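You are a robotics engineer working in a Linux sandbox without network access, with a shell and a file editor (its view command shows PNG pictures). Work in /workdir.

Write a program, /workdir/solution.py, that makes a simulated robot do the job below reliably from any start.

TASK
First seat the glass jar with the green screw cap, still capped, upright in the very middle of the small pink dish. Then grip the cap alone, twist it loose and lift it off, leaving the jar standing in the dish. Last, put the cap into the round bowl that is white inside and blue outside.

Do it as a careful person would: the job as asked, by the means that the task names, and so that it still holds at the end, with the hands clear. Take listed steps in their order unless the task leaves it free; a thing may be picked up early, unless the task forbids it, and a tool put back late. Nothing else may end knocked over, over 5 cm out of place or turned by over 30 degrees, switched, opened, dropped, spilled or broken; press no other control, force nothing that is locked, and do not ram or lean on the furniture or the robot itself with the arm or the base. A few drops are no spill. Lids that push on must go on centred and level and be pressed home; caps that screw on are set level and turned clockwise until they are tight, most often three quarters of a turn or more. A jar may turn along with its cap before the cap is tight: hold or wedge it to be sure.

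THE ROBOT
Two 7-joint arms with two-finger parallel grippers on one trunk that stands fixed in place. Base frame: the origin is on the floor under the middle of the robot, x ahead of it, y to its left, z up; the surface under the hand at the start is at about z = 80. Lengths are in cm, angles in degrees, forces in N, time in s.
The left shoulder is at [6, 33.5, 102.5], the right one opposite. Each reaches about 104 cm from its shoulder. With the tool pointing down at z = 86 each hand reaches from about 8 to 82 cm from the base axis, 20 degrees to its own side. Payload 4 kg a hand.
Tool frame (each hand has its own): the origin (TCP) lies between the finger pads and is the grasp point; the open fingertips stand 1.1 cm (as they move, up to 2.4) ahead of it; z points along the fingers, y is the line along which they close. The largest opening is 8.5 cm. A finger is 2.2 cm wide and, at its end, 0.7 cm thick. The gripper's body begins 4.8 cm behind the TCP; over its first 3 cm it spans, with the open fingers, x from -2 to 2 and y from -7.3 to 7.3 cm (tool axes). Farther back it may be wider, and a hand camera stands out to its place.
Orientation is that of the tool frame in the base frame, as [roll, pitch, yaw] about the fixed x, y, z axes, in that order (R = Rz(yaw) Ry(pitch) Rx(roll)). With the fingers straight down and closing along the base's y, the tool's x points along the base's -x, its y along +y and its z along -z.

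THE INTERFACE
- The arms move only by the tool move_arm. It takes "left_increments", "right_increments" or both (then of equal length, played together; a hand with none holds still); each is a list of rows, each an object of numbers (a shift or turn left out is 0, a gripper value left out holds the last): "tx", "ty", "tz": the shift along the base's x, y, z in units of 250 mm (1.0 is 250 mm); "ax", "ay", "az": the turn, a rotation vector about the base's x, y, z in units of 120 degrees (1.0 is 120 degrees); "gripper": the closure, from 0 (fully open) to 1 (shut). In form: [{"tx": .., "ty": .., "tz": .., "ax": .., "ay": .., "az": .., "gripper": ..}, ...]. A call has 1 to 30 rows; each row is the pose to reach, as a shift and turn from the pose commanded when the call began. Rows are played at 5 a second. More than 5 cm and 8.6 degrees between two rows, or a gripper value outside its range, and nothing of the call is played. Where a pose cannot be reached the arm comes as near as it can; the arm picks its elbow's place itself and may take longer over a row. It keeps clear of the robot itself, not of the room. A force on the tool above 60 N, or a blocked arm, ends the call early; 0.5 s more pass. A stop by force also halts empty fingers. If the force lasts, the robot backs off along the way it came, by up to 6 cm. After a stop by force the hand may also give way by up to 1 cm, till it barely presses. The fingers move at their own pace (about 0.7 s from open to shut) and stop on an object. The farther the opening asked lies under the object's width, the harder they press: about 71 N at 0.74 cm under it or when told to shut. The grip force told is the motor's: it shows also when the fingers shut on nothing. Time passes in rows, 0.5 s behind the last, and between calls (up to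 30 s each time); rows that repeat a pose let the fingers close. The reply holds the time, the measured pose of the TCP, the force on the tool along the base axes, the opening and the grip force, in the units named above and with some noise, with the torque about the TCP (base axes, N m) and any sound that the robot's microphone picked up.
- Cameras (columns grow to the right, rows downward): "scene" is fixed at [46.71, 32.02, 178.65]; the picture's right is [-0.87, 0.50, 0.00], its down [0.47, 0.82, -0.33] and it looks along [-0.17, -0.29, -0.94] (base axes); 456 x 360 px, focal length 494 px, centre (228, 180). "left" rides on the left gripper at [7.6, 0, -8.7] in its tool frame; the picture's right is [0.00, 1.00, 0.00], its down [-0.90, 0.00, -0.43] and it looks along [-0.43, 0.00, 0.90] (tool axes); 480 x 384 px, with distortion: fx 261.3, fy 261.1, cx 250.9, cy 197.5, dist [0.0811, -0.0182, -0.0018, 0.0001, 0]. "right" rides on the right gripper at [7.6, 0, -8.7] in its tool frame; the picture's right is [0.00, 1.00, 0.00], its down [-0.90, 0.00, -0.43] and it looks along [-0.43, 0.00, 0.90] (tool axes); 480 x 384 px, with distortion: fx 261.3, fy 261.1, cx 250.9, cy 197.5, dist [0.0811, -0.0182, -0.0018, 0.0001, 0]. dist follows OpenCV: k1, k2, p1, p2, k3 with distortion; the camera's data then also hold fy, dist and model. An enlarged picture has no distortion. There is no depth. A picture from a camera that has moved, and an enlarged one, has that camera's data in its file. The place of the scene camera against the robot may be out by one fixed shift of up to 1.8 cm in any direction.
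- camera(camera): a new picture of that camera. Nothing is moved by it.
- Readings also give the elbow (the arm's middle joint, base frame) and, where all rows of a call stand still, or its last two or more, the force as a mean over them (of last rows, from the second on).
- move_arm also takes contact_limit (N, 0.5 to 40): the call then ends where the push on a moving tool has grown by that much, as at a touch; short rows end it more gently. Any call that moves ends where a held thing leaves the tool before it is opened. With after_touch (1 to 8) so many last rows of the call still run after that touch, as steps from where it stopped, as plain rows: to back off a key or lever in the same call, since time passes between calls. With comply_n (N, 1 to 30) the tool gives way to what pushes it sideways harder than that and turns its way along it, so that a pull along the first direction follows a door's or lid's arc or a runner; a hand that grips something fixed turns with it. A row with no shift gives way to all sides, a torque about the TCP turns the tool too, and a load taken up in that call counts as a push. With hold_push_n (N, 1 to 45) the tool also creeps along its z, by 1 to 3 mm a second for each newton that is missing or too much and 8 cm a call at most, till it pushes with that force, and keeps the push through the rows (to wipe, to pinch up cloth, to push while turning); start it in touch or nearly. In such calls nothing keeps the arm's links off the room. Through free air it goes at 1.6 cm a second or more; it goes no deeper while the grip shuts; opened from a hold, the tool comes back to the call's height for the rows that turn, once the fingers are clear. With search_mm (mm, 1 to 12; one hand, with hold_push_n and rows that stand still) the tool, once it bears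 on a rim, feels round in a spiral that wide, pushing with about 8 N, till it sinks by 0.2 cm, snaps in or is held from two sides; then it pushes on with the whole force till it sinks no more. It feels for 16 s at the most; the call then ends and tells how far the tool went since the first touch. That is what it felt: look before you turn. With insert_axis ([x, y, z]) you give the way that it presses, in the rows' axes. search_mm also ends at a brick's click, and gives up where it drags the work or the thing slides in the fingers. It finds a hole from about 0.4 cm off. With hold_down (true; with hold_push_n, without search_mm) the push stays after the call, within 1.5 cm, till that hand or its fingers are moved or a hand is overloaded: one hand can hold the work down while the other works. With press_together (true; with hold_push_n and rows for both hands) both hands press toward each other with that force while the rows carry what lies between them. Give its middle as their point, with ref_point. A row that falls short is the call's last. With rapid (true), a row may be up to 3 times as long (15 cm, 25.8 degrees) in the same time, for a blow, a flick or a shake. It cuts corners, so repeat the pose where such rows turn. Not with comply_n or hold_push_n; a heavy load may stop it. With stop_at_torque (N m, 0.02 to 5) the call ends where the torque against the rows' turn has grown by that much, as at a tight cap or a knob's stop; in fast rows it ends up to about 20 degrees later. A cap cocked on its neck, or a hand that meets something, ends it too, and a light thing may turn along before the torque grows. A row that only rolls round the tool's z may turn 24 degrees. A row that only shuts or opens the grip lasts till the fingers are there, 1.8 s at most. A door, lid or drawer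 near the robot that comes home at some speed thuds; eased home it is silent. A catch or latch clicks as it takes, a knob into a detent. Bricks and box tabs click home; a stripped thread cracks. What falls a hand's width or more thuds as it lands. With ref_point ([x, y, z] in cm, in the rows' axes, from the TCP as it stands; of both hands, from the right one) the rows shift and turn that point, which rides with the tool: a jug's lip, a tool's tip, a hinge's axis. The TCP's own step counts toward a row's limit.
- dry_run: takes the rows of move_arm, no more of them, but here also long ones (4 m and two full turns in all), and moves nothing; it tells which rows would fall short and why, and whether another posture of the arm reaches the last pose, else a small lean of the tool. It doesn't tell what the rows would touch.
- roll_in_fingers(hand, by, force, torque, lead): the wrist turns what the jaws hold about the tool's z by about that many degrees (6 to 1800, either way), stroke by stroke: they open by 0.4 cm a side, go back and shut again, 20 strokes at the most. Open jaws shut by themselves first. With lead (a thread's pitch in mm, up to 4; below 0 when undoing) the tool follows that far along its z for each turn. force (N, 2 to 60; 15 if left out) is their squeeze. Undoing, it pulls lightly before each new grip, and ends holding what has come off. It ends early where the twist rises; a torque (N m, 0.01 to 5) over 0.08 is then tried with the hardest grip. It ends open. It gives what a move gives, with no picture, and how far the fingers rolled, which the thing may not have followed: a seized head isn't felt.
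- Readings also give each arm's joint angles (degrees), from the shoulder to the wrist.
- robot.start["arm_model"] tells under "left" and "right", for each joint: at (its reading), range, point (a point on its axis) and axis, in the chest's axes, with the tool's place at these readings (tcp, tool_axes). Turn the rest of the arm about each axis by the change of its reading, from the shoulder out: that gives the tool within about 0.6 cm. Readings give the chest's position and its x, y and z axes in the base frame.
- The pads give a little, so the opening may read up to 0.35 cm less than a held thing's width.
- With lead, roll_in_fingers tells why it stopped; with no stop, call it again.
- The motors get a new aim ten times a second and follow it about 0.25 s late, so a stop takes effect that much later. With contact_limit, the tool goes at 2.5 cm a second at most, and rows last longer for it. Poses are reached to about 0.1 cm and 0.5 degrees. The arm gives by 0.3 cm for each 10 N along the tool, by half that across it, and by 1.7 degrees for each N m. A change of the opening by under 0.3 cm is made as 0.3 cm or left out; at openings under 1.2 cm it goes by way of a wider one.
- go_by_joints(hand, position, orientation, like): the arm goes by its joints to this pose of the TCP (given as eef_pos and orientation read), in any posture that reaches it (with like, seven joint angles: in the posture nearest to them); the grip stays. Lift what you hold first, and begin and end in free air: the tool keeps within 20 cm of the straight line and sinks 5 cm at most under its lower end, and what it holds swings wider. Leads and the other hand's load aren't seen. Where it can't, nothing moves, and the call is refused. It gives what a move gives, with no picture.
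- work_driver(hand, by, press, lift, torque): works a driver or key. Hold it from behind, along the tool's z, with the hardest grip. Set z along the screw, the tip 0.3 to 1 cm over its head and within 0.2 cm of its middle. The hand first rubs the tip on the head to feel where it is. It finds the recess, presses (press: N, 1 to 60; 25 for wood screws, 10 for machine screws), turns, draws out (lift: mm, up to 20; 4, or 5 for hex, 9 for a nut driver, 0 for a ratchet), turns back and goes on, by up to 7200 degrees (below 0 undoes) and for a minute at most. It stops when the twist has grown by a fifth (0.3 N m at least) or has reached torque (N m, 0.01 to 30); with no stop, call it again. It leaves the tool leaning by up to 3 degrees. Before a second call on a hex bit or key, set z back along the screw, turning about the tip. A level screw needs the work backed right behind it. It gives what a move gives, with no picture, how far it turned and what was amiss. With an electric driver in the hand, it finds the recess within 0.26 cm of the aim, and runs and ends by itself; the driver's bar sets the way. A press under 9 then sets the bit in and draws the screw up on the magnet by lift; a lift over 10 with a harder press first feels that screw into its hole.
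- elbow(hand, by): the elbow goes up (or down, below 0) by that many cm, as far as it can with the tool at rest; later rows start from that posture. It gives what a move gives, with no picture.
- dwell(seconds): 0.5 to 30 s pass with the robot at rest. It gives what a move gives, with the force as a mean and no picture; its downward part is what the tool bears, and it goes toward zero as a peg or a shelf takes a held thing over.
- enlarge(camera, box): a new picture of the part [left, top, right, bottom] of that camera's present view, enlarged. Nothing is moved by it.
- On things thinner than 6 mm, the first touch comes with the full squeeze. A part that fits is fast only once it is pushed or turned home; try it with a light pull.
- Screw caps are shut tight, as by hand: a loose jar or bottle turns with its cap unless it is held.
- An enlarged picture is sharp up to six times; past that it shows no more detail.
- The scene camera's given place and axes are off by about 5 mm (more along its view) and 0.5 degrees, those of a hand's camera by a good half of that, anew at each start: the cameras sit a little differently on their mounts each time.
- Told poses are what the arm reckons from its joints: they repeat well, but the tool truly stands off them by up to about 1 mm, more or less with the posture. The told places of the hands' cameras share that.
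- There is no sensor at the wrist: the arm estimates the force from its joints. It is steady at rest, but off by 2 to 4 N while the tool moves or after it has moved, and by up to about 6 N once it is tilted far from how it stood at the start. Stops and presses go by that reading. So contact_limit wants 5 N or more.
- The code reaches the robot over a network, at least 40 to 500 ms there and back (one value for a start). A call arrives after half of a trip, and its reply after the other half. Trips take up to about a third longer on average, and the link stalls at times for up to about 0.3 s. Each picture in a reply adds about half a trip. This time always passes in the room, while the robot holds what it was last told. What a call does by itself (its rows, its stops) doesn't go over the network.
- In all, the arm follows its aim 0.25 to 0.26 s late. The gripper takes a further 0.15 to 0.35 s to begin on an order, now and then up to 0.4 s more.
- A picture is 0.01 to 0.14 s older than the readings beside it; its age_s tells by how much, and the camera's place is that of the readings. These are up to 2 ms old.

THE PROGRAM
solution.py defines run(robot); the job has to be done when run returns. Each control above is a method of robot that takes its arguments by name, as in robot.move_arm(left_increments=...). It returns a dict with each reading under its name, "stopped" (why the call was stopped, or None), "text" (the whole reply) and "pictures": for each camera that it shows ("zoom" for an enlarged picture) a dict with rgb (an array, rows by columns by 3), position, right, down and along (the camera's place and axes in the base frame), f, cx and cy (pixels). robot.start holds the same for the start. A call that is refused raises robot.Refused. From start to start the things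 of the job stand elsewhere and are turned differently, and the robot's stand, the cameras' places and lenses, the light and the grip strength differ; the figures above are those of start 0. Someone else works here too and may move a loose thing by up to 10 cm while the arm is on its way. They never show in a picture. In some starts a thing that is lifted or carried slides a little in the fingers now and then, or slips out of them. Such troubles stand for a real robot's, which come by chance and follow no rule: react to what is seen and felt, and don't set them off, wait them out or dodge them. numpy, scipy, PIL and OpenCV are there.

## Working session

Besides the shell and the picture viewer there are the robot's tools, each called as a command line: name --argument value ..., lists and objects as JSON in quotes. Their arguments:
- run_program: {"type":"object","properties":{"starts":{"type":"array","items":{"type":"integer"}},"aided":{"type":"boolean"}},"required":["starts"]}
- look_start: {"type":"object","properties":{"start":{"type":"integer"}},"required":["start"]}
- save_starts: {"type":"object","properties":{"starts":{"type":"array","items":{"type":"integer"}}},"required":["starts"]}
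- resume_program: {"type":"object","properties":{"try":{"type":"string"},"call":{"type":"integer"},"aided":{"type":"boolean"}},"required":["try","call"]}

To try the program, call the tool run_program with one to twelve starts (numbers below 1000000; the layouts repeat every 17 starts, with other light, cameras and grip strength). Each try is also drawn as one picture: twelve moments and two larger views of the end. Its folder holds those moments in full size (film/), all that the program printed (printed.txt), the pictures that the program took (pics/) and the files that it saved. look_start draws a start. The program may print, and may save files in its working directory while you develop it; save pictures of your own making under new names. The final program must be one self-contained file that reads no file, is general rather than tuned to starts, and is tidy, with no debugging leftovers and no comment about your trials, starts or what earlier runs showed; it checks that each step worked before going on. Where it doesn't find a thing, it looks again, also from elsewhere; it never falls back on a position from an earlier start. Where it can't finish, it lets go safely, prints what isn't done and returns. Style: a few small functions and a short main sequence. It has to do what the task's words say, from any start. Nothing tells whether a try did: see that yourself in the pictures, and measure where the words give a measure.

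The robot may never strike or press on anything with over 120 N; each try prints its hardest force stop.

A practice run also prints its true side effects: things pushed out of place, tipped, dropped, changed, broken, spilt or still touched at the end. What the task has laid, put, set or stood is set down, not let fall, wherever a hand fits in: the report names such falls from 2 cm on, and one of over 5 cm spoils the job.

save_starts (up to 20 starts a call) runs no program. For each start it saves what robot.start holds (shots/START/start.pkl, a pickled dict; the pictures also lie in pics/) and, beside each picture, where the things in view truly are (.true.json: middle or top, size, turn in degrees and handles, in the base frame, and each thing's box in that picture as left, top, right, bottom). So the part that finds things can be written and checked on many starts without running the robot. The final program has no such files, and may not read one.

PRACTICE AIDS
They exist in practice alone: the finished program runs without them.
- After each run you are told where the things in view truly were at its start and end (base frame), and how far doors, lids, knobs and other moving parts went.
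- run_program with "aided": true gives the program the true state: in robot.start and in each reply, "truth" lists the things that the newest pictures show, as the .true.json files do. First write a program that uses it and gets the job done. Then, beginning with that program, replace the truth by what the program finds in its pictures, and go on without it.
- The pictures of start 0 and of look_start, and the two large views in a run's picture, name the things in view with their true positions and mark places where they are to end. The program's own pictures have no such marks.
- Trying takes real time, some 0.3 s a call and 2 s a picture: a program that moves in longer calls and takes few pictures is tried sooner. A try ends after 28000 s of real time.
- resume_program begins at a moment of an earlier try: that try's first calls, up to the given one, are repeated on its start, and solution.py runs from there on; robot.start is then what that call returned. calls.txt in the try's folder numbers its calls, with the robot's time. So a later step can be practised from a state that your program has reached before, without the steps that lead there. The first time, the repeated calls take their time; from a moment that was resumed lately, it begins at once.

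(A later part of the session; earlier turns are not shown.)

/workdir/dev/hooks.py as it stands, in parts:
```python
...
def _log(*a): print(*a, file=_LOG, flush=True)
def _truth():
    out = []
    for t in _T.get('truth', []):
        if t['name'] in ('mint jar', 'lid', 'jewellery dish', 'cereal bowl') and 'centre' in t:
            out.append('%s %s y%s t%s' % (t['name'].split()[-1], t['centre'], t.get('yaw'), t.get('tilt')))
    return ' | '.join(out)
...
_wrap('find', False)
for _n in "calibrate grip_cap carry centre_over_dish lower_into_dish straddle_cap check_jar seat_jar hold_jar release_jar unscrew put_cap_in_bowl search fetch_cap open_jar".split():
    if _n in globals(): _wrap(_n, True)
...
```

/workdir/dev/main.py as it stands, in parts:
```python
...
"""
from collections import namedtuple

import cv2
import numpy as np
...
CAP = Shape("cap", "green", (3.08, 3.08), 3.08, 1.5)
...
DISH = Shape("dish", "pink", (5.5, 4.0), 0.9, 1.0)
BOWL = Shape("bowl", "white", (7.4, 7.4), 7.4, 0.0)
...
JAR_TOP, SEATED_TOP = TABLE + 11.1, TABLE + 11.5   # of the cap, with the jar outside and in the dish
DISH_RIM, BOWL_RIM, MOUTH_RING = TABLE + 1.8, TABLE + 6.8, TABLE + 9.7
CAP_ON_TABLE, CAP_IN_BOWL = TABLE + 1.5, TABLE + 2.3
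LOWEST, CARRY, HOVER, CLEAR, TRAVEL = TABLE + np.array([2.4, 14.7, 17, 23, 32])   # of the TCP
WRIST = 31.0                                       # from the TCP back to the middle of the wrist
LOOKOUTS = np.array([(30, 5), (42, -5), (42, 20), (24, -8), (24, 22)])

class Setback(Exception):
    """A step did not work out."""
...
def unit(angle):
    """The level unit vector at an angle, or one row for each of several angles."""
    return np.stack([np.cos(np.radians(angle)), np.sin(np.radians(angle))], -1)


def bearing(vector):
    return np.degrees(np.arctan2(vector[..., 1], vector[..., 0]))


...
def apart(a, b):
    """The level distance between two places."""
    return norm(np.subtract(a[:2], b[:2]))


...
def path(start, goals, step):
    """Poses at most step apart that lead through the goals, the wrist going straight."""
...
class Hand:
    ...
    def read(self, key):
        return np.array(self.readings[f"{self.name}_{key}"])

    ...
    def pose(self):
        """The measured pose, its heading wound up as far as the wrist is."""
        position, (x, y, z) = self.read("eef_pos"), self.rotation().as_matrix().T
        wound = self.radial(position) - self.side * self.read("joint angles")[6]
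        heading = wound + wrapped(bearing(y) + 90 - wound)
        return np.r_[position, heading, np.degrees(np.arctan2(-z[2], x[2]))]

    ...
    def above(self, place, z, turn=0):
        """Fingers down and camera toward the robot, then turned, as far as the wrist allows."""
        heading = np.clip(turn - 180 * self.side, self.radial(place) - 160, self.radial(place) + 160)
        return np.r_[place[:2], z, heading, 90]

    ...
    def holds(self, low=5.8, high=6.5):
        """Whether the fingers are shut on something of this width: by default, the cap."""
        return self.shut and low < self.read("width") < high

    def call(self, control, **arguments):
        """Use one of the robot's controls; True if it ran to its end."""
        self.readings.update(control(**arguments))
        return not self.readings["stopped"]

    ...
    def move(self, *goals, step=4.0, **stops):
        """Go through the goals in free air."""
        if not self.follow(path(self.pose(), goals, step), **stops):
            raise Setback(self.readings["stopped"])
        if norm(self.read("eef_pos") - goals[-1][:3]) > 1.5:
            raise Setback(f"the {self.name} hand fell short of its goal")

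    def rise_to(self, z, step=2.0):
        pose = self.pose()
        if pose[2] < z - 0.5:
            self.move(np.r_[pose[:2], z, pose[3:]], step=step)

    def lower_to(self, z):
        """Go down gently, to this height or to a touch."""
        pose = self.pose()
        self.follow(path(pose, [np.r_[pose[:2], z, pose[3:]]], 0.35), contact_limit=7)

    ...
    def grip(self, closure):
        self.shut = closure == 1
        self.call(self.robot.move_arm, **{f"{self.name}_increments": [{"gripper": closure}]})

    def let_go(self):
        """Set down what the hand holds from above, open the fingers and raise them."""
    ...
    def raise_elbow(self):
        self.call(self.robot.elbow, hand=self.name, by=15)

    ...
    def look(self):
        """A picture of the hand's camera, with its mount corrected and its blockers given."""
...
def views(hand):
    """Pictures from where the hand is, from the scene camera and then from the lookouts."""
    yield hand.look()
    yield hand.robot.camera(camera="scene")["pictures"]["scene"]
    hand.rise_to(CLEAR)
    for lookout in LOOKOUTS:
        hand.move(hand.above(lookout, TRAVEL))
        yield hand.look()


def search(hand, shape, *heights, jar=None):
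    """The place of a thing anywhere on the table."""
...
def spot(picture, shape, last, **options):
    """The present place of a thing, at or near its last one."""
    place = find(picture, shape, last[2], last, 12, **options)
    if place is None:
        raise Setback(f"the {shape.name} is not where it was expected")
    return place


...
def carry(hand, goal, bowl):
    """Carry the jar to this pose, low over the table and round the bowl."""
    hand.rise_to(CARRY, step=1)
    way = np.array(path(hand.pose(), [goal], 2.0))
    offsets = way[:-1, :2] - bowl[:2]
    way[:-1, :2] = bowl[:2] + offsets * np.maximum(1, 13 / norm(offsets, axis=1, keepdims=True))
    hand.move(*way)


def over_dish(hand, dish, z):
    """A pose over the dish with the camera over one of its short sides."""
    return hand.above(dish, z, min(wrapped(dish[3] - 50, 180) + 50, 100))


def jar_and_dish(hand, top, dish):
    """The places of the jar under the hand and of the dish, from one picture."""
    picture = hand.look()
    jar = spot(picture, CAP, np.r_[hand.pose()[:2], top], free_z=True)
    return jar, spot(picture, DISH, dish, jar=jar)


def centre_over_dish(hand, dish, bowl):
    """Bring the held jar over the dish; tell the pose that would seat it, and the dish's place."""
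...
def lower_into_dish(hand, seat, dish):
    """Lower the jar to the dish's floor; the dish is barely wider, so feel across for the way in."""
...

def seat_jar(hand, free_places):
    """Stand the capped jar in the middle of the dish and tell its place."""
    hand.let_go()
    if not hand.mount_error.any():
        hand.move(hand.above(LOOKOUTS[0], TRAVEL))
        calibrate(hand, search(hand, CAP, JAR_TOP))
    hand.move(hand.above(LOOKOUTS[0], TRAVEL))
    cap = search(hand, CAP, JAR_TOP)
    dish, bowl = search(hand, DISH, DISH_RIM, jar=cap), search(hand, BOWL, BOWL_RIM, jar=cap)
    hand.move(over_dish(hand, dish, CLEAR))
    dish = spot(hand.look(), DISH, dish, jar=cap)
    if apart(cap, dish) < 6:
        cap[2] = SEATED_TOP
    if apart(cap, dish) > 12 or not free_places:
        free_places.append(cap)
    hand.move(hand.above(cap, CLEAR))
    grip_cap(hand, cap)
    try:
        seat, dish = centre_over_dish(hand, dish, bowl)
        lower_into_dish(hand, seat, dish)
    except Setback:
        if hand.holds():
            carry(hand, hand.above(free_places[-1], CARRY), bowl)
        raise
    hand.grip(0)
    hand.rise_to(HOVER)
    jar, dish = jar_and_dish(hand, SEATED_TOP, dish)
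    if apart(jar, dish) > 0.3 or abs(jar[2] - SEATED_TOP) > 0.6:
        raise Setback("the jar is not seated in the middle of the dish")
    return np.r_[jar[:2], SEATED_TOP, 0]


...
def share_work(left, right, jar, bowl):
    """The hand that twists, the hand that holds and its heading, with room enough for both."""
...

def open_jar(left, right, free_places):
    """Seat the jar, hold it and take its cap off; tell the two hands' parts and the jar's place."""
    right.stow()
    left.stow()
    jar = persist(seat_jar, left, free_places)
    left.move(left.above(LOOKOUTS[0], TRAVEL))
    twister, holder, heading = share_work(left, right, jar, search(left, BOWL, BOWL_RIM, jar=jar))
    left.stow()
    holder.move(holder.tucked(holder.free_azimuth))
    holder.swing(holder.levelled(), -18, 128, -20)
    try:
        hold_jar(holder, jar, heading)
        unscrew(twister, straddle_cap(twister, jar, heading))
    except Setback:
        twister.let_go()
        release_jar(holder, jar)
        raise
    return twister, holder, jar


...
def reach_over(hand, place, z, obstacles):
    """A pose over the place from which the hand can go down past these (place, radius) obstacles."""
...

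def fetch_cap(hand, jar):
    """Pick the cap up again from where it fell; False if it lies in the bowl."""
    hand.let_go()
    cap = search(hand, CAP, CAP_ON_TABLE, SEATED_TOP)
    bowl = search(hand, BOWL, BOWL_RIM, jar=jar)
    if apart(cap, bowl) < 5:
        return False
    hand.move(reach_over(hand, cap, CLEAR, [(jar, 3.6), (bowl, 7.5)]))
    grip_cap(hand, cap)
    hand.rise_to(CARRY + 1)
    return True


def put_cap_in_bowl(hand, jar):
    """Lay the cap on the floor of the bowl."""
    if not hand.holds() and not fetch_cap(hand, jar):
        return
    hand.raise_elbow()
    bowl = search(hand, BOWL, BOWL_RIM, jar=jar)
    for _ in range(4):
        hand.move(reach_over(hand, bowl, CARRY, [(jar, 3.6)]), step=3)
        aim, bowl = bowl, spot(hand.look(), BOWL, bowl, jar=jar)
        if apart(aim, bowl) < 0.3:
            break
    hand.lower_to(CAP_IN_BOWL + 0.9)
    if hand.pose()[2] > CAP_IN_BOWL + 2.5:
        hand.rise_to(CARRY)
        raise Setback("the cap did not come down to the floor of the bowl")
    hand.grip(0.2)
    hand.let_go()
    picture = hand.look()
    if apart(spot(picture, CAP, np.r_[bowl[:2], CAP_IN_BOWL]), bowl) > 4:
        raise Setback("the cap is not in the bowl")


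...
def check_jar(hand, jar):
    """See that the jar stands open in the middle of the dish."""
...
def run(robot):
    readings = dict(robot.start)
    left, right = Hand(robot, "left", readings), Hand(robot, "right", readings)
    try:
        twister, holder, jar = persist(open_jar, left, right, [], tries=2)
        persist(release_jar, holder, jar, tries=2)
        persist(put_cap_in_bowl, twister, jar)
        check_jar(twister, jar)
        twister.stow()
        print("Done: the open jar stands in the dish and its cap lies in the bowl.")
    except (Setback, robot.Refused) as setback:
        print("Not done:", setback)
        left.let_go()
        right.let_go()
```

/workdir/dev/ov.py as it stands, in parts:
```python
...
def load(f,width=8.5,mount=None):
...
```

```bash
cd /workdir; cp dev/main.py dev/main_v3.py; python3 - <<'E'
import re
s=open('dev/main.py').read()
def rep(a,b,n=1):
    global s
    assert s.count(a)==n,(s.count(a),a)
    s=s.replace(a,b)
rep("LOOKOUTS = np.array([(30, 5), (42, -5), (42, 20), (24, -8), (24, 22)])",
    "LOOKOUTS = np.array([(30, 5), (42, -5), (54, -10), (54, 10), (42, 20), (24, 20), (24, -8)])")
rep("""    for lookout in LOOKOUTS:
        hand.move(hand.above(lookout, TRAVEL))
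        yield hand.look()
""","""    for lookout in LOOKOUTS:
        if apart(lookout, hand.shoulder) < 58:
            hand.move(hand.above(lookout, TRAVEL))
            yield hand.look()
""")
rep('''def over_dish(hand, dish, z):''','''def set_aside(hand, places):
    """Set what the hand holds from above down on a free spot of the table, and let go."""
    if hand.holds():
        carry(hand, hand.above(places["free"], CARRY), places["bowl"])
    hand.let_go()


def over_dish(hand, dish, z):''')
rep('''def seat_jar(hand, free_places):
    """Stand the capped jar in the middle of the dish and tell its place."""
    hand.let_go()
''','''def seat_jar(hand, places):
    """Stand the capped jar in the middle of the dish."""
    set_aside(hand, places)
''')
rep('''    dish, bowl = search(hand, DISH, DISH_RIM, jar=cap), search(hand, BOWL, BOWL_RIM, jar=cap)
''','''    dish = search(hand, DISH, DISH_RIM, jar=cap)
    places["bowl"] = search(hand, BOWL, BOWL_RIM, jar=cap)
''')
rep('''    if apart(cap, dish) > 12 or not free_places:
        free_places.append(cap)
''','''    if apart(cap, dish) > 12 or "free" not in places:
        places["free"] = cap
''')
rep('''    try:
        seat, dish = centre_over_dish(hand, dish, bowl)
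        lower_into_dish(hand, seat, dish)
    except Setback:
        if hand.holds():
            carry(hand, hand.above(free_places[-1], CARRY), bowl)
        raise
''','''    seat, dish = centre_over_dish(hand, dish, places["bowl"])
    lower_into_dish(hand, seat, dish)
''')
rep('''    return np.r_[jar[:2], SEATED_TOP, 0]
''','''    places["jar"] = np.r_[jar[:2], SEATED_TOP, 0]
''')
rep('''def open_jar(left, right, free_places):
    """Seat the jar, hold it and take its cap off; tell the two hands' parts and the jar's place."""''',
'''def open_jar(left, right, places):
    """Seat the jar, hold it and take its cap off; tell the hand that twisted and the one that held."""''')
rep('''    jar = persist(seat_jar, left, free_places)
    left.move(left.above(LOOKOUTS[0], TRAVEL))
    twister, holder, heading = share_work(left, right, jar, search(left, BOWL, BOWL_RIM, jar=jar))
''','''    persist(seat_jar, left, places)
    jar = places["jar"]
    left.move(left.above(LOOKOUTS[0], TRAVEL))
    places["bowl"] = search(left, BOWL, BOWL_RIM, jar=jar)
    twister, holder, heading = share_work(left, right, jar, places["bowl"])
''')
rep("    return twister, holder, jar\n","    return twister, holder\n")
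rep('''def put_cap_in_bowl(hand, jar):
    """Lay the cap on the floor of the bowl."""
    if not hand.holds() and not fetch_cap(hand, jar):
        return
    hand.raise_elbow()
    bowl = search(hand, BOWL, BOWL_RIM, jar=jar)
    for _ in range(4):
        hand.move(reach_over(hand, bowl, CARRY, [(jar, 3.6)]), step=3)
        aim, bowl = bowl, spot(hand.look(), BOWL, bowl, jar=jar)
        if apart(aim, bowl) < 0.3:
            break
    hand.lower_to(CAP_IN_BOWL + 0.9)
''','''def centre_over_bowl(hand, places):
    """Bring the held cap over the middle of the bowl."""
    hand.raise_elbow()
    for _ in range(5):
        hand.move(reach_over(hand, places["bowl"], CARRY, [(places["jar"], 3.6)]), step=3)
        places["bowl"] = search(hand, BOWL, BOWL_RIM, jar=places["jar"])
        if apart(hand.pose(), places["bowl"]) < 0.4:
            return
    raise Setback("the cap does not come over the middle of the bowl")


def put_cap_in_bowl(hand, places):
    """Lay the cap on the floor of the bowl."""
    if not hand.holds() and not fetch_cap(hand, places):
        return
    centre_over_bowl(hand, places)
    hand.lower_to(CAP_IN_BOWL + 0.9)
''')
rep('''    picture = hand.look()
    if apart(spot(picture, CAP, np.r_[bowl[:2], CAP_IN_BOWL]), bowl) > 4:
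''','''    if apart(spot(hand.look(), CAP, np.r_[places["bowl"][:2], CAP_IN_BOWL]), places["bowl"]) > 4:
''')
rep('''def fetch_cap(hand, jar):''','''def fetch_cap(hand, places):''')
rep('''    bowl = search(hand, BOWL, BOWL_RIM, jar=jar)
    if apart(cap, bowl) < 5:
        return False
    hand.move(reach_over(hand, cap, CLEAR, [(jar, 3.6), (bowl, 7.5)]))
''','''    places["bowl"] = search(hand, BOWL, BOWL_RIM, jar=places["jar"])
    if apart(cap, places["bowl"]) < 5:
        return False
    hand.move(reach_over(hand, cap, CLEAR, [(places["jar"], 3.6), (places["bowl"], 7.5)]))
''')
rep('''    readings = dict(robot.start)
''','''    readings = dict(robot.start)
    places = {}   # where the jar, the bowl and a free spot of the table were last seen
''')
rep('''        twister, holder, jar = persist(open_jar, left, right, [], tries=2)
        persist(release_jar, holder, jar, tries=2)
        persist(put_cap_in_bowl, twister, jar)
        check_jar(twister, jar)
''','''        twister, holder = persist(open_jar, left, right, places, tries=2)
        persist(release_jar, holder, places["jar"], tries=2)
        persist(put_cap_in_bowl, twister, places)
        check_jar(twister, places["jar"])
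''')
rep('''        left.let_go()
        right.let_go()
''','''        for hand in (left, right):
            with suppress(Setback, robot.Refused):
                set_aside(hand, places)
''')
rep("from collections import namedtuple\n","from collections import namedtuple\nfrom contextlib import suppress\n")
open('dev/main.py','w').write(s)
E
sed -i 's/put_cap_in_bowl search/put_cap_in_bowl centre_over_bowl set_aside search/' dev/hooks.py
cat > dev/stage1.py <<'E'

# ======== STAGE: let the jar fall near the dish
_carry = carry
_drops = [(9.0, 0), (7.0, 0), (5.5, 0), (4, 0), (2.5, 0), (1, 0)]
_k = [0]
def carry(hand, goal, bowl):
    t = {x['name']: x for x in _T['truth'] if 'centre' in x}
    d = t.get('jewellery dish')
    if d is None or apart(goal, d['centre']) > 2 or _k[0] >= len(_drops):
        return _carry(hand, goal, bowl)
    dist, _ = _drops[_k[0]]; _k[0] += 1
    hand.rise_to(CARRY, step=1)
    u = _U.setdefault('u', (hand.pose()[:2] - goal[:2]) / apart(hand.pose(), goal))
    hand.move(np.r_[goal[:2] + u * (dist + 8), CARRY, goal[3:]], step=2)
    rows = [dict(tx=float(-u[0] * 2 * i / 25), ty=float(-u[1] * 2 * i / 25), gripper=1.0 if i < 3 else 0.0) for i in range(1, 6)]
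    hand.call(hand.robot.move_arm, left_increments=rows)
    hand.shut = False
    hand.call(hand.robot.dwell, seconds=1.5)
    hand.robot.camera(camera='left')
    _log('STAGED drop at', dist, 'dir', bearing(u) - d['yaw'], _truth())
    print('STAGED drop at', dist, 'dir', round(bearing(u) - d['yaw']), _truth())
    raise Setback('staged')
_U = {}
_persist = persist
def persist(step, *a, tries=4):
    if step.__name__ == 'seat_jar':
        while _k[0] < len(_drops):
            n = _k[0]
            def until_drop(*a):
                try: step(*a)
                except Setback as e:
                    if str(e) != 'staged': raise
            _persist(until_drop, *a)
        _persist(step, *a)
        raise SystemExit
    return _persist(step, *a, tries=tries)
_run2 = run
def run(robot):
    try: _run2(robot)
    except SystemExit: print('staging over')
E
cat > dev/build.sh <<'E'
#!/bin/bash
cd /workdir
if [ "$1" = clean ]; then cp dev/main.py solution.py; else cat dev/main.py dev/hooks.py ${1:+dev/$1.py} > solution.py; fi
python3 -m py_compile solution.py; wc -l solution.py
E
dev/build.sh stage1
```

```text
793 solution.py
```

run_program --starts '[1,15]' --aided true

```text
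start 1: the program ran to its end; ended at 325 s after 248 calls; force stops 0; side effects: mint jar tipped; picture: runs/021_start1/film.png
truly, at the start (base frame, cm): mint jar middle [34.4, 5.2, 85.4], turned 2.0 degrees; jewellery dish top [53.0, 4.7, 80.3], turned 82.0 degrees; lid middle [34.4, 5.2, 90.4], turned 2.0 degrees; cereal bowl top [49.7, -13.5, 80.8], turned -149.0 degrees; arcade game left button middle [38.5, -32.0, 88.2], slid to -0.0 (shut 0.0, open 0.3); cereal bowl middle [49.7, -13.5, 83.4], turned -149.0 degrees; arcade game middle [47.5, -42.0, 101.3], turned -90.0 degrees; arcade game right button middle [38.5, -36.5, 88.2], slid to -0.0 (shut 0.0, open 0.3); calculator divide key middle [43.7, 32.9, 82.4], slid to -0.0 (shut 0.0, open 0.2); calculator times key middle [40.5, 32.9, 82.4], slid to -0.0 (shut 0.0, open 0.2); calculator nine key middle [43.7, 36.3, 82.4], slid to -0.0 (shut 0.0, open 0.2); calculator six key middle [40.5, 36.3, 82.4], slid to -0.0 (shut 0.0, open 0.2); calculator minus key middle [37.3, 32.9, 82.4], slid to -0.0 (shut 0.0, open 0.2); calculator eight key middle [43.7, 39.7, 82.4], slid to -0.0 (shut 0.0, open 0.2); calculator three key middle [37.3, 36.3, 82.4], slid to -0.0 (shut 0.0, open 0.2); calculator plus key middle [34.1, 32.9, 82.4], slid to -0.0 (shut 0.0, open 0.2)
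truly, at the end (base frame, cm): mint jar middle [47.0, 25.7, 83.6], turned 68.0 degrees; jewellery dish top [53.4, 4.5, 80.3], turned 83.0 degrees; lid middle [42.4, 27.6, 83.6], turned 68.0 degrees; cereal bowl top [49.7, -13.5, 80.8], turned -149.0 degrees; arcade game right button middle [38.5, -36.5, 88.2], slid to -0.0 (shut 0.0, open 0.3); arcade game left button middle [38.5, -32.0, 88.2], slid to -0.0 (shut 0.0, open 0.3); arcade game start button middle [38.5, -44.0, 88.2], slid to -0.0 (shut 0.0, open 0.3); arcade game middle [47.5, -42.0, 101.3], turned -90.0 degrees; arcade game switch middle [32.0, -52.0, 83.7], turned to -0.0 degrees (shut 0.0, open 50.0); cereal bowl middle [49.7, -13.5, 83.4], turned -149.0 degrees; jewellery dish middle [53.4, 4.5, 80.9], turned 83.0 degrees
truly, parts that move: arcade game left button slides from 0 (shut) to 3 (open) mm: -0 at the start, -0 to -0 on the way, -0 at the end; arcade game right button slides from 0 (shut) to 3 (open) mm: -0 at the start, -0 to -0 on the way, -0 at the end; calculator divide key slides from 0 (shut) to 2 (open) mm: -0 at the start, -0 to -0 on the way, -0 at the end; calculator times key slides from 0 (shut) to 2 (open) mm: -0 at the start, -0 to -0 on the way, -0 at the end; calculator nine key slides from 0 (shut) to 2 (open) mm: -0 at the start, -0 to -0 on the way, -0 at the end; calculator six key slides from 0 (shut) to 2 (open) mm: -0 at the start, -0 to -0 on the way, -0 at the end; calculator minus key slides from 0 (shut) to 2 (open) mm: -0 at the start, -0 to -0 on the way, -0 at the end; calculator eight key slides from 0 (shut) to 2 (open) mm: -0 at the start, -0 to -0 on the way, -0 at the end
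Trying again: stopped in row 4 (left hand): the held thing left the tool; the commanded pose is now the measured one
STAGED drop at 7.0 dir 96 jar [44.1, 4.8, 85.4] y84.0 t0 | lid [44.1, 4.8, 90.4] y84.0 t0 | dish [53.0, 4.7, 80.9] y82.0 t0 | bowl [49.7, -13.5, 83.4] y-149.0 t0
Trying again: stopped in row 4 (left hand): the held thing left the tool; the commanded pose is now the measured one
STAGED drop at 4 dir 96 jar [46.5, 24.6, 83.6] y68.0 t90 | lid [41.9, 26.5, 83.6] y68.0 t90 | dish [53.4, 4.5, 80.9] y83.0 t0 | bowl [49.7, -13.5, 83.4] y-149.0 t0
Trying again: the cap is not to be seen
Trying again: the cap is not to be seen
Trying again: the cap is not to be seen
Trying again: the cap is not to be seen
Trying again: the cap is not to be seen
Trying again: the cap is not to be seen
Trying again: the cap is not to be seen
Not done: the cap is not to be seen

start 15: the program ran to its end; ended at 245 s after 182 calls; force stops 0; side effects: mint jar tipped; picture: runs/021_start15/film.png
truly, at the start (base frame, cm): mint jar middle [45.3, 0.3, 85.4], turned 174.0 degrees; jewellery dish top [48.6, 21.0, 80.3], turned 53.0 degrees; lid middle [45.3, 0.3, 90.4], turned 174.0 degrees; cereal bowl top [41.9, -16.7, 80.8], turned 102.0 degrees; cereal bowl middle [41.9, -16.7, 83.4], turned 102.0 degrees; arcade game left button middle [38.5, -32.0, 88.2], slid to -0.0 (shut 0.0, open 0.3); arcade game right button middle [38.5, -36.5, 88.2], slid to -0.0 (shut 0.0, open 0.3); arcade game middle [47.5, -42.0, 101.3], turned -90.0 degrees; calculator times key middle [40.5, 32.9, 82.4], slid to -0.0 (shut 0.0, open 0.2); calculator divide key middle [43.7, 32.9, 82.4], slid to -0.0 (shut 0.0, open 0.2); calculator minus key middle [37.3, 32.9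, 82.4], slid to -0.0 (shut 0.0, open 0.2); jewellery dish middle [48.6, 21.0, 80.9], turned 53.0 degrees; calculator plus key middle [34.1, 32.9, 82.4], slid to -0.0 (shut 0.0, open 0.2); calculator six key middle [40.5, 36.3, 82.4], slid to -0.0 (shut 0.0, open 0.2); calculator nine key middle [43.7, 36.3, 82.4], slid to -0.0 (shut 0.0, open 0.2); calculator three key middle [37.3, 36.3, 82.4], slid to -0.0 (shut 0.0, open 0.2)
truly, at the end (base frame, cm): mint jar middle [44.0, 5.4, 83.6], turned 154.0 degrees; jewellery dish top [49.4, 23.2, 80.3], turned 59.0 degrees; lid middle [41.7, 1.0, 83.6], turned 154.0 degrees; cereal bowl top [41.9, -16.7, 80.8], turned 102.0 degrees; arcade game right button middle [38.5, -36.5, 88.2], slid to -0.0 (shut 0.0, open 0.3); arcade game left button middle [38.5, -32.0, 88.2], slid to -0.0 (shut 0.0, open 0.3); arcade game start button middle [38.5, -44.0, 88.2], slid to -0.0 (shut 0.0, open 0.3); arcade game middle [47.5, -42.0, 101.3], turned -90.0 degrees; cereal bowl middle [41.9, -16.7, 83.4], turned 102.0 degrees; arcade game switch middle [32.0, -52.0, 83.7], turned to -0.0 degrees (shut 0.0, open 50.0)
truly, parts that move: arcade game left button slides from 0 (shut) to 3 (open) mm: -0 at the start, -0 to -0 on the way, -0 at the end; arcade game right button slides from 0 (shut) to 3 (open) mm: -0 at the start, -0 to -0 on the way, -0 at the end; calculator times key slides from 0 (shut) to 2 (open) mm: -0 at the start, -0 to -0 on the way, -0 at the end; calculator divide key slides from 0 (shut) to 2 (open) mm: -0 at the start, -0 to -0 on the way, -0 at the end; calculator minus key slides from 0 (shut) to 2 (open) mm: -0 at the start, -0 to -0 on the way, -0 at the end; calculator plus key slides from 0 (shut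) to 2 (open) mm: -0 at the start, -0 to -0 on the way, -0 at the end; calculator six key slides from 0 (shut) to 2 (open) mm: -0 at the start, -0 to -0 on the way, -0 at the end; calculator nine key slides from 0 (shut) to 2 (open) mm: -0 at the start, -0 to -0 on the way, -0 at the end
STAGED drop at 9.0 dir -152 jar [44.0, 5.4, 83.6] y154.0 t90 | lid [41.7, 1.0, 83.6] y154.0 t90 | dish [49.4, 23.2, 80.9] y59.0 t0
Trying again: the cap is not to be seen
Trying again: the cap is not to be seen
Trying again: the cap is not to be seen
Trying again: the cap is not to be seen
Trying again: the cap is not to be seen
Trying again: the cap is not to be seen
Trying again: the cap is not to be seen
Not done: the cap is not to be seen
```

```bash
cd /workdir; for f in $(grep -l "left the tool" runs/*/log.txt); do echo "== $f"; grep -n -B4 "^  #.*left the tool" $f | grep -v "cam \|find" | cut -c1-200 | sed 's/ q \[.*e \[[^]]*\]//'; done; ls runs/*/log.txt | wc -l
```

```text
== runs/012_start1/log.txt
46-  #27 move l 1 t 44.4 [34.46, 5.23, 91.42] [180.0, 0.1, -175.1] F [-0.4, -0.7, 1.3] Tz -0.12 w 6.04  
47-  #28 move l 4 t 45.7 [34.45, 5.23, 94.67] [180.0, 0.1, -175.1] F [-1.1, -0.5, -1.5] Tz -0.25 w 6.04  
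48-CARRY left [52.73  4.62 81.8  82.48] -97.51622800721384 [ 50.9  -13.28  86.8   -0.  ]
49:  #29 move l 20 t 49.2 [46.17, 4.8, 94.68] [179.8, 0.1, -125.5] F [-0.6, -0.6, 0.6] Tz -0.04 w 3.8 stopped in row 16 (left hand): the held thing left 
== runs/013_start1/log.txt
46-  #27 move l 1 t 44.2 [34.48, 5.21, 91.4] [179.9, 0.0, -175.3] F [-0.2, -0.7, 1.3] Tz -0.05 w 6.04  
47-  #28 move l 4 t 45.5 [34.45, 5.28, 94.69] [179.9, 0.0, -175.3] F [-0.9, 0.2, -2.8] Tz -0.19 w 6.04  
48-CARRY left [52.74  4.63 81.8  82.46] -97.54161329572446 [ 50.91 -13.28  86.8   -0.  ]
49:  #29 move l 20 t 48.8 [44.05, 4.86, 94.67] [-179.9, -0.1, -134.7] F [-2.0, 0.6, -0.1] Tz -0.03 w 0.0 stopped in row 13 (left hand): the held thing le
== runs/020_start15/log.txt
59-  #37 move l 1 t 72.0 [45.21, 0.42, 91.41] [-179.6, 0.0, 179.5] F [1.8, -1.3, 0.0] Tz 0.07 w 6.09  
60-CENTRE_OVER_DISH left [48.65 21.09 81.8  53.42] [ 42.01 -16.86  86.8   -0.  ]
61-CARRY left [  48.65   21.09   94.7  -126.58   90.  ] [ 42.01 -16.86  86.8   -0.  ]
62-  #38 move l 4 t 73.5 [45.2, 0.36, 94.66] [179.9, -0.1, 179.5] F [-0.3, 0.2, -4.6] Tz 0.1 w 6.09  
63:  #39 move l 20 t 76.0 [46.31, 6.95, 94.74] [179.7, 0.2, -163.3] F [-0.6, -1.1, -1.9] Tz 0.09 w 1.05 stopped in row 9 (left hand): the held thing le
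== runs/021_start1/log.txt
62-  #38 move l 1 t 70.2 [34.47, 5.22, 91.46] [180.0, 0.6, -179.5] F [-0.1, -1.0, 1.5] Tz -0.1 w 6.04  
63-CENTRE_OVER_DISH left [53.04  4.82 81.8  82.47] [ 50.88 -13.31  86.8   -0.  ]
64:  #39 move l 4 t 71.6 [34.39, 5.26, 94.64] [180.0, 0.7, -179.4] F [-0.6, 0.0, 0.8] Tz -0.11 w 2.37 stopped in row 4 (left hand): the held thing left
--
141-  #82 move l 1 t 133.5 [44.14, 4.78, 91.4] [179.8, 0.3, 179.8] F [-0.4, -0.1, 1.1] Tz -0.15 w 6.08  
142-CENTRE_OVER_DISH left [53.08  4.8  81.8  82.64] [ 50.88 -13.31  86.8   -0.  ]
143:  #83 move l 4 t 134.8 [44.09, 4.75, 94.75] [-180.0, 0.5, 179.8] F [-0.1, -0.2, 0.9] Tz -0.16 w 3.24 stopped in row 4 (left hand): the held thing l
36
```

```bash
cd /workdir; python3 - <<'E'
s=open('dev/main.py').read()
def rep(a,b,n=1):
    global s
    assert s.count(a)==n,(s.count(a),a)
    s=s.replace(a,b)
rep('''    """Carry the jar to this pose, low over the table and round the bowl."""
    hand.rise_to(CARRY, step=1)
    way = np.array(path(hand.pose(), [goal], 2.0))
    offsets = way[:-1, :2] - bowl[:2]
    way[:-1, :2] = bowl[:2] + offsets * np.maximum(1, 13 / norm(offsets, axis=1, keepdims=True))
    hand.move(*way)
''','''    """Carry what the hand holds to this pose: low, round the bowl and straight for the last stretch."""
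    hand.rise_to(CARRY, step=1)
    start = hand.pose()
    if apart(start, goal) > 10:
        near_goal = goal + np.r_[10 * unit(bearing(start - goal)), 0, 0, 0]
        way = np.array(path(start, [near_goal], 2.5))
        offsets = way[:, :2] - bowl[:2]
        way[:, :2] = bowl[:2] + offsets * np.maximum(1, 13 / norm(offsets, axis=1, keepdims=True))
        hand.move(*way)
    hand.move(goal)
''')
open('dev/main.py','w').write(s)
E
cat > dev/stage2.py <<'E'

# ======== STAGE: let the jar fall near the dish, then take pictures of it
_carry = carry
_k = [0]
def _thing(n): return [x for x in _T['truth'] if x['name'] == n and 'centre' in x]
_U = {}
def carry(hand, goal, bowl):
    d = _thing('jewellery dish')
    if not d or apart(goal, d[0]['centre']) > 2:
        return _carry(hand, goal, bowl)
    drops = np.roll([6.5, 2, 5, 1, 3.5, 7.5], int(goal[0] * 7) % 6)
    dist = drops[_k[0] % 6]; _k[0] += 1
    u = _U.setdefault('u', (hand.pose()[:2] - goal[:2]) / apart(hand.pose(), goal))
    _carry(hand, np.r_[goal[:2] + u * dist, goal[2:]], bowl)
    hand.grip(0)
    hand.call(hand.robot.dwell, seconds=4)
    hand.rise_to(CLEAR)
    hand.move(hand.above(LOOKOUTS[0], TRAVEL))
    hand.robot.camera(camera='left'); hand.robot.camera(camera='scene')
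    print('STAGED drop at', dist, 'dir', round(bearing(u) - d[0]['yaw']), _truth())
    j = _thing('mint jar')
    if not j or j[0]['tilt'] > 4 or _k[0] >= 6:
        lid = None
        for p in views(hand):
            if _thing('lid'): lid = np.array(_thing('lid')[0]['centre'])
        if lid is not None and lid[2] > 80:
            for dx, dy, z in ((0, 0, CLEAR), (7, 0, CLEAR), (0, 0, HOVER + 1)):
                hand.move(hand.above(np.minimum(lid[:2] + (dx, dy), (56, 99)), z)); hand.look()
        raise SystemExit
    raise Setback('staged')
_persist = persist
def persist(step, *a, tries=4): return _persist(step, *a, tries=9)
_run2 = run
def run(robot):
    try: _run2(robot)
    except SystemExit: print('staging over')
E
dev/build.sh stage2; python3 - <<'E'
import pickle
d=pickle.load(open('/workdir/shots/0/start.pkl','rb'))
print([j['range'] for j in d['arm_model']['left']['joints']] if 'joints' in d['arm_model']['left'] else d['arm_model']['left'].keys())
E
sed -n 1,60p dev/kin.py
```

```text
793 solution.py
dict_keys(['at', 'range', 'point', 'axis', 'slides', 'tcp', 'tool_axes'])
import pickle,numpy as np,sys
from scipy.spatial.transform import Rotation as Rot
from scipy.optimize import least_squares
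sys.path.insert(0,'/workdir/dev')
from lib import tool_rot
M=pickle.load(open('/workdir/shots/0/start.pkl','rb'))['arm_model']
def fk(h,q):
    m=M[h]; R=np.eye(3); t=np.array([0,0,102.5]); pts=[]
    for a,p,q0,qi in zip(m['axis'],m['point'],m['at'],q):
        p=np.array(p); a=np.array(a)/np.linalg.norm(a); pts.append(R@p+t)
        r=Rot.from_rotvec(a*np.radians(qi-q0)).as_matrix()
        t=t+R@(p-r@p); R=R@r
    return R@np.array(m['tcp'])+t, R@np.array(m['tool_axes']).T, np.array(pts)
def ik(h,pos,hd,dip,q0):
    Rt=tool_rot(hd,dip)
    def f(q):
        p,R,_=fk(h,q); return np.r_[p-pos,30*(Rot.from_matrix(R)*Rt.inv()).as_rotvec(),0.02*q[2]]
    r=least_squares(f,q0); return r.x,np.abs(r.fun[:6]).max()
DISH={0:(60.3,15),1:(53,4.7),2:(44.1,21.9),3:(26.2,22.1),4:(48.9,14.4),5:(53.6,19.2),6:(64.7,27),7:(38.8,16.9),8:(39.2,14.8),9:(54.1,21.3),10:(32.8,21),11:(44,19.6),12:(49.5,28.3),13:(56.1,9.8),14:(53.4,4.3),15:(48.6,21),16:(38.7,12.9)}
BOWL={0:(36.3,5.8),1:(49.7,-13.5),2:(60.6,-12.2),3:(50.4,-10),4:(36.7,-17.8),5:(36.7,-7.9),6:(53.3,-8.2),7:(45.6,-11),8:(48.9,-14.2),9:(45.4,-15.4),10:(57.4,-15.3),11:(34.4,1.8),12:(45,-.8),13:(48.7,-6.8),14:(61.5,-14.5),15:(41.9,-16.7),16:(59.3,-7.5)}
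SH={'left':np.array([6,33.5]),'right':np.array([6,-33.5])}
def options(h,J,B,dip=18):
    out=[]
    J=np.array(J);B=np.array(B)
    for psi in (range(-130,1,10) if h=='left' else range(0,111,10)):
        u=np.array([np.cos(np.radians(psi)),np.sin(np.radians(psi))])
        w=[np.linalg.norm(J-s*u-SH[h]) for s in (30,37.6)]
        s=np.clip((J-B)@u,0,24); c=np.linalg.norm(J-s*u-B)
        out.append((psi,min(w),c,J-37.6*u))
    return out
if __name__=='__main__':
    np.set_printoptions(precision=0,suppress=True,linewidth=200)
    for i in DISH:
        d=np.linalg.norm(np.array(DISH[i])-SH['right']); h='left' if d<66 else 'right'
        ok=[(p,round(w),round(c),W) for p,w,c,W in options(h,DISH[i],BOWL[i]) if w>28 and c>14]
        print(i,round(d),h,[o[0] for o in ok])
        for p,w,c,W in ([ok[-1]] if h=='left' else [min(ok,key=lambda o:abs(o[0]-45))]):
            u=np.array([np.cos(np.radians(p)),np.sin(np.radians(p))]); s=-1 if h=='left' else 1
            az=np.degrees(np.arctan2(*(W-SH[h])[::-1]))
            for back,z in ((8,98),(0.5,85.6)):
                q,e=ik(h,np.r_[np.array(DISH[i])-back*u,z],p,18,[s*az,40,0,125,-s*(p-az),-60,0])
                print('     ',p,'az',round(az),q,round(e,2),'elbow',fk(h,q)[2][3],'wrist',fk(h,q)[2][5])
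```

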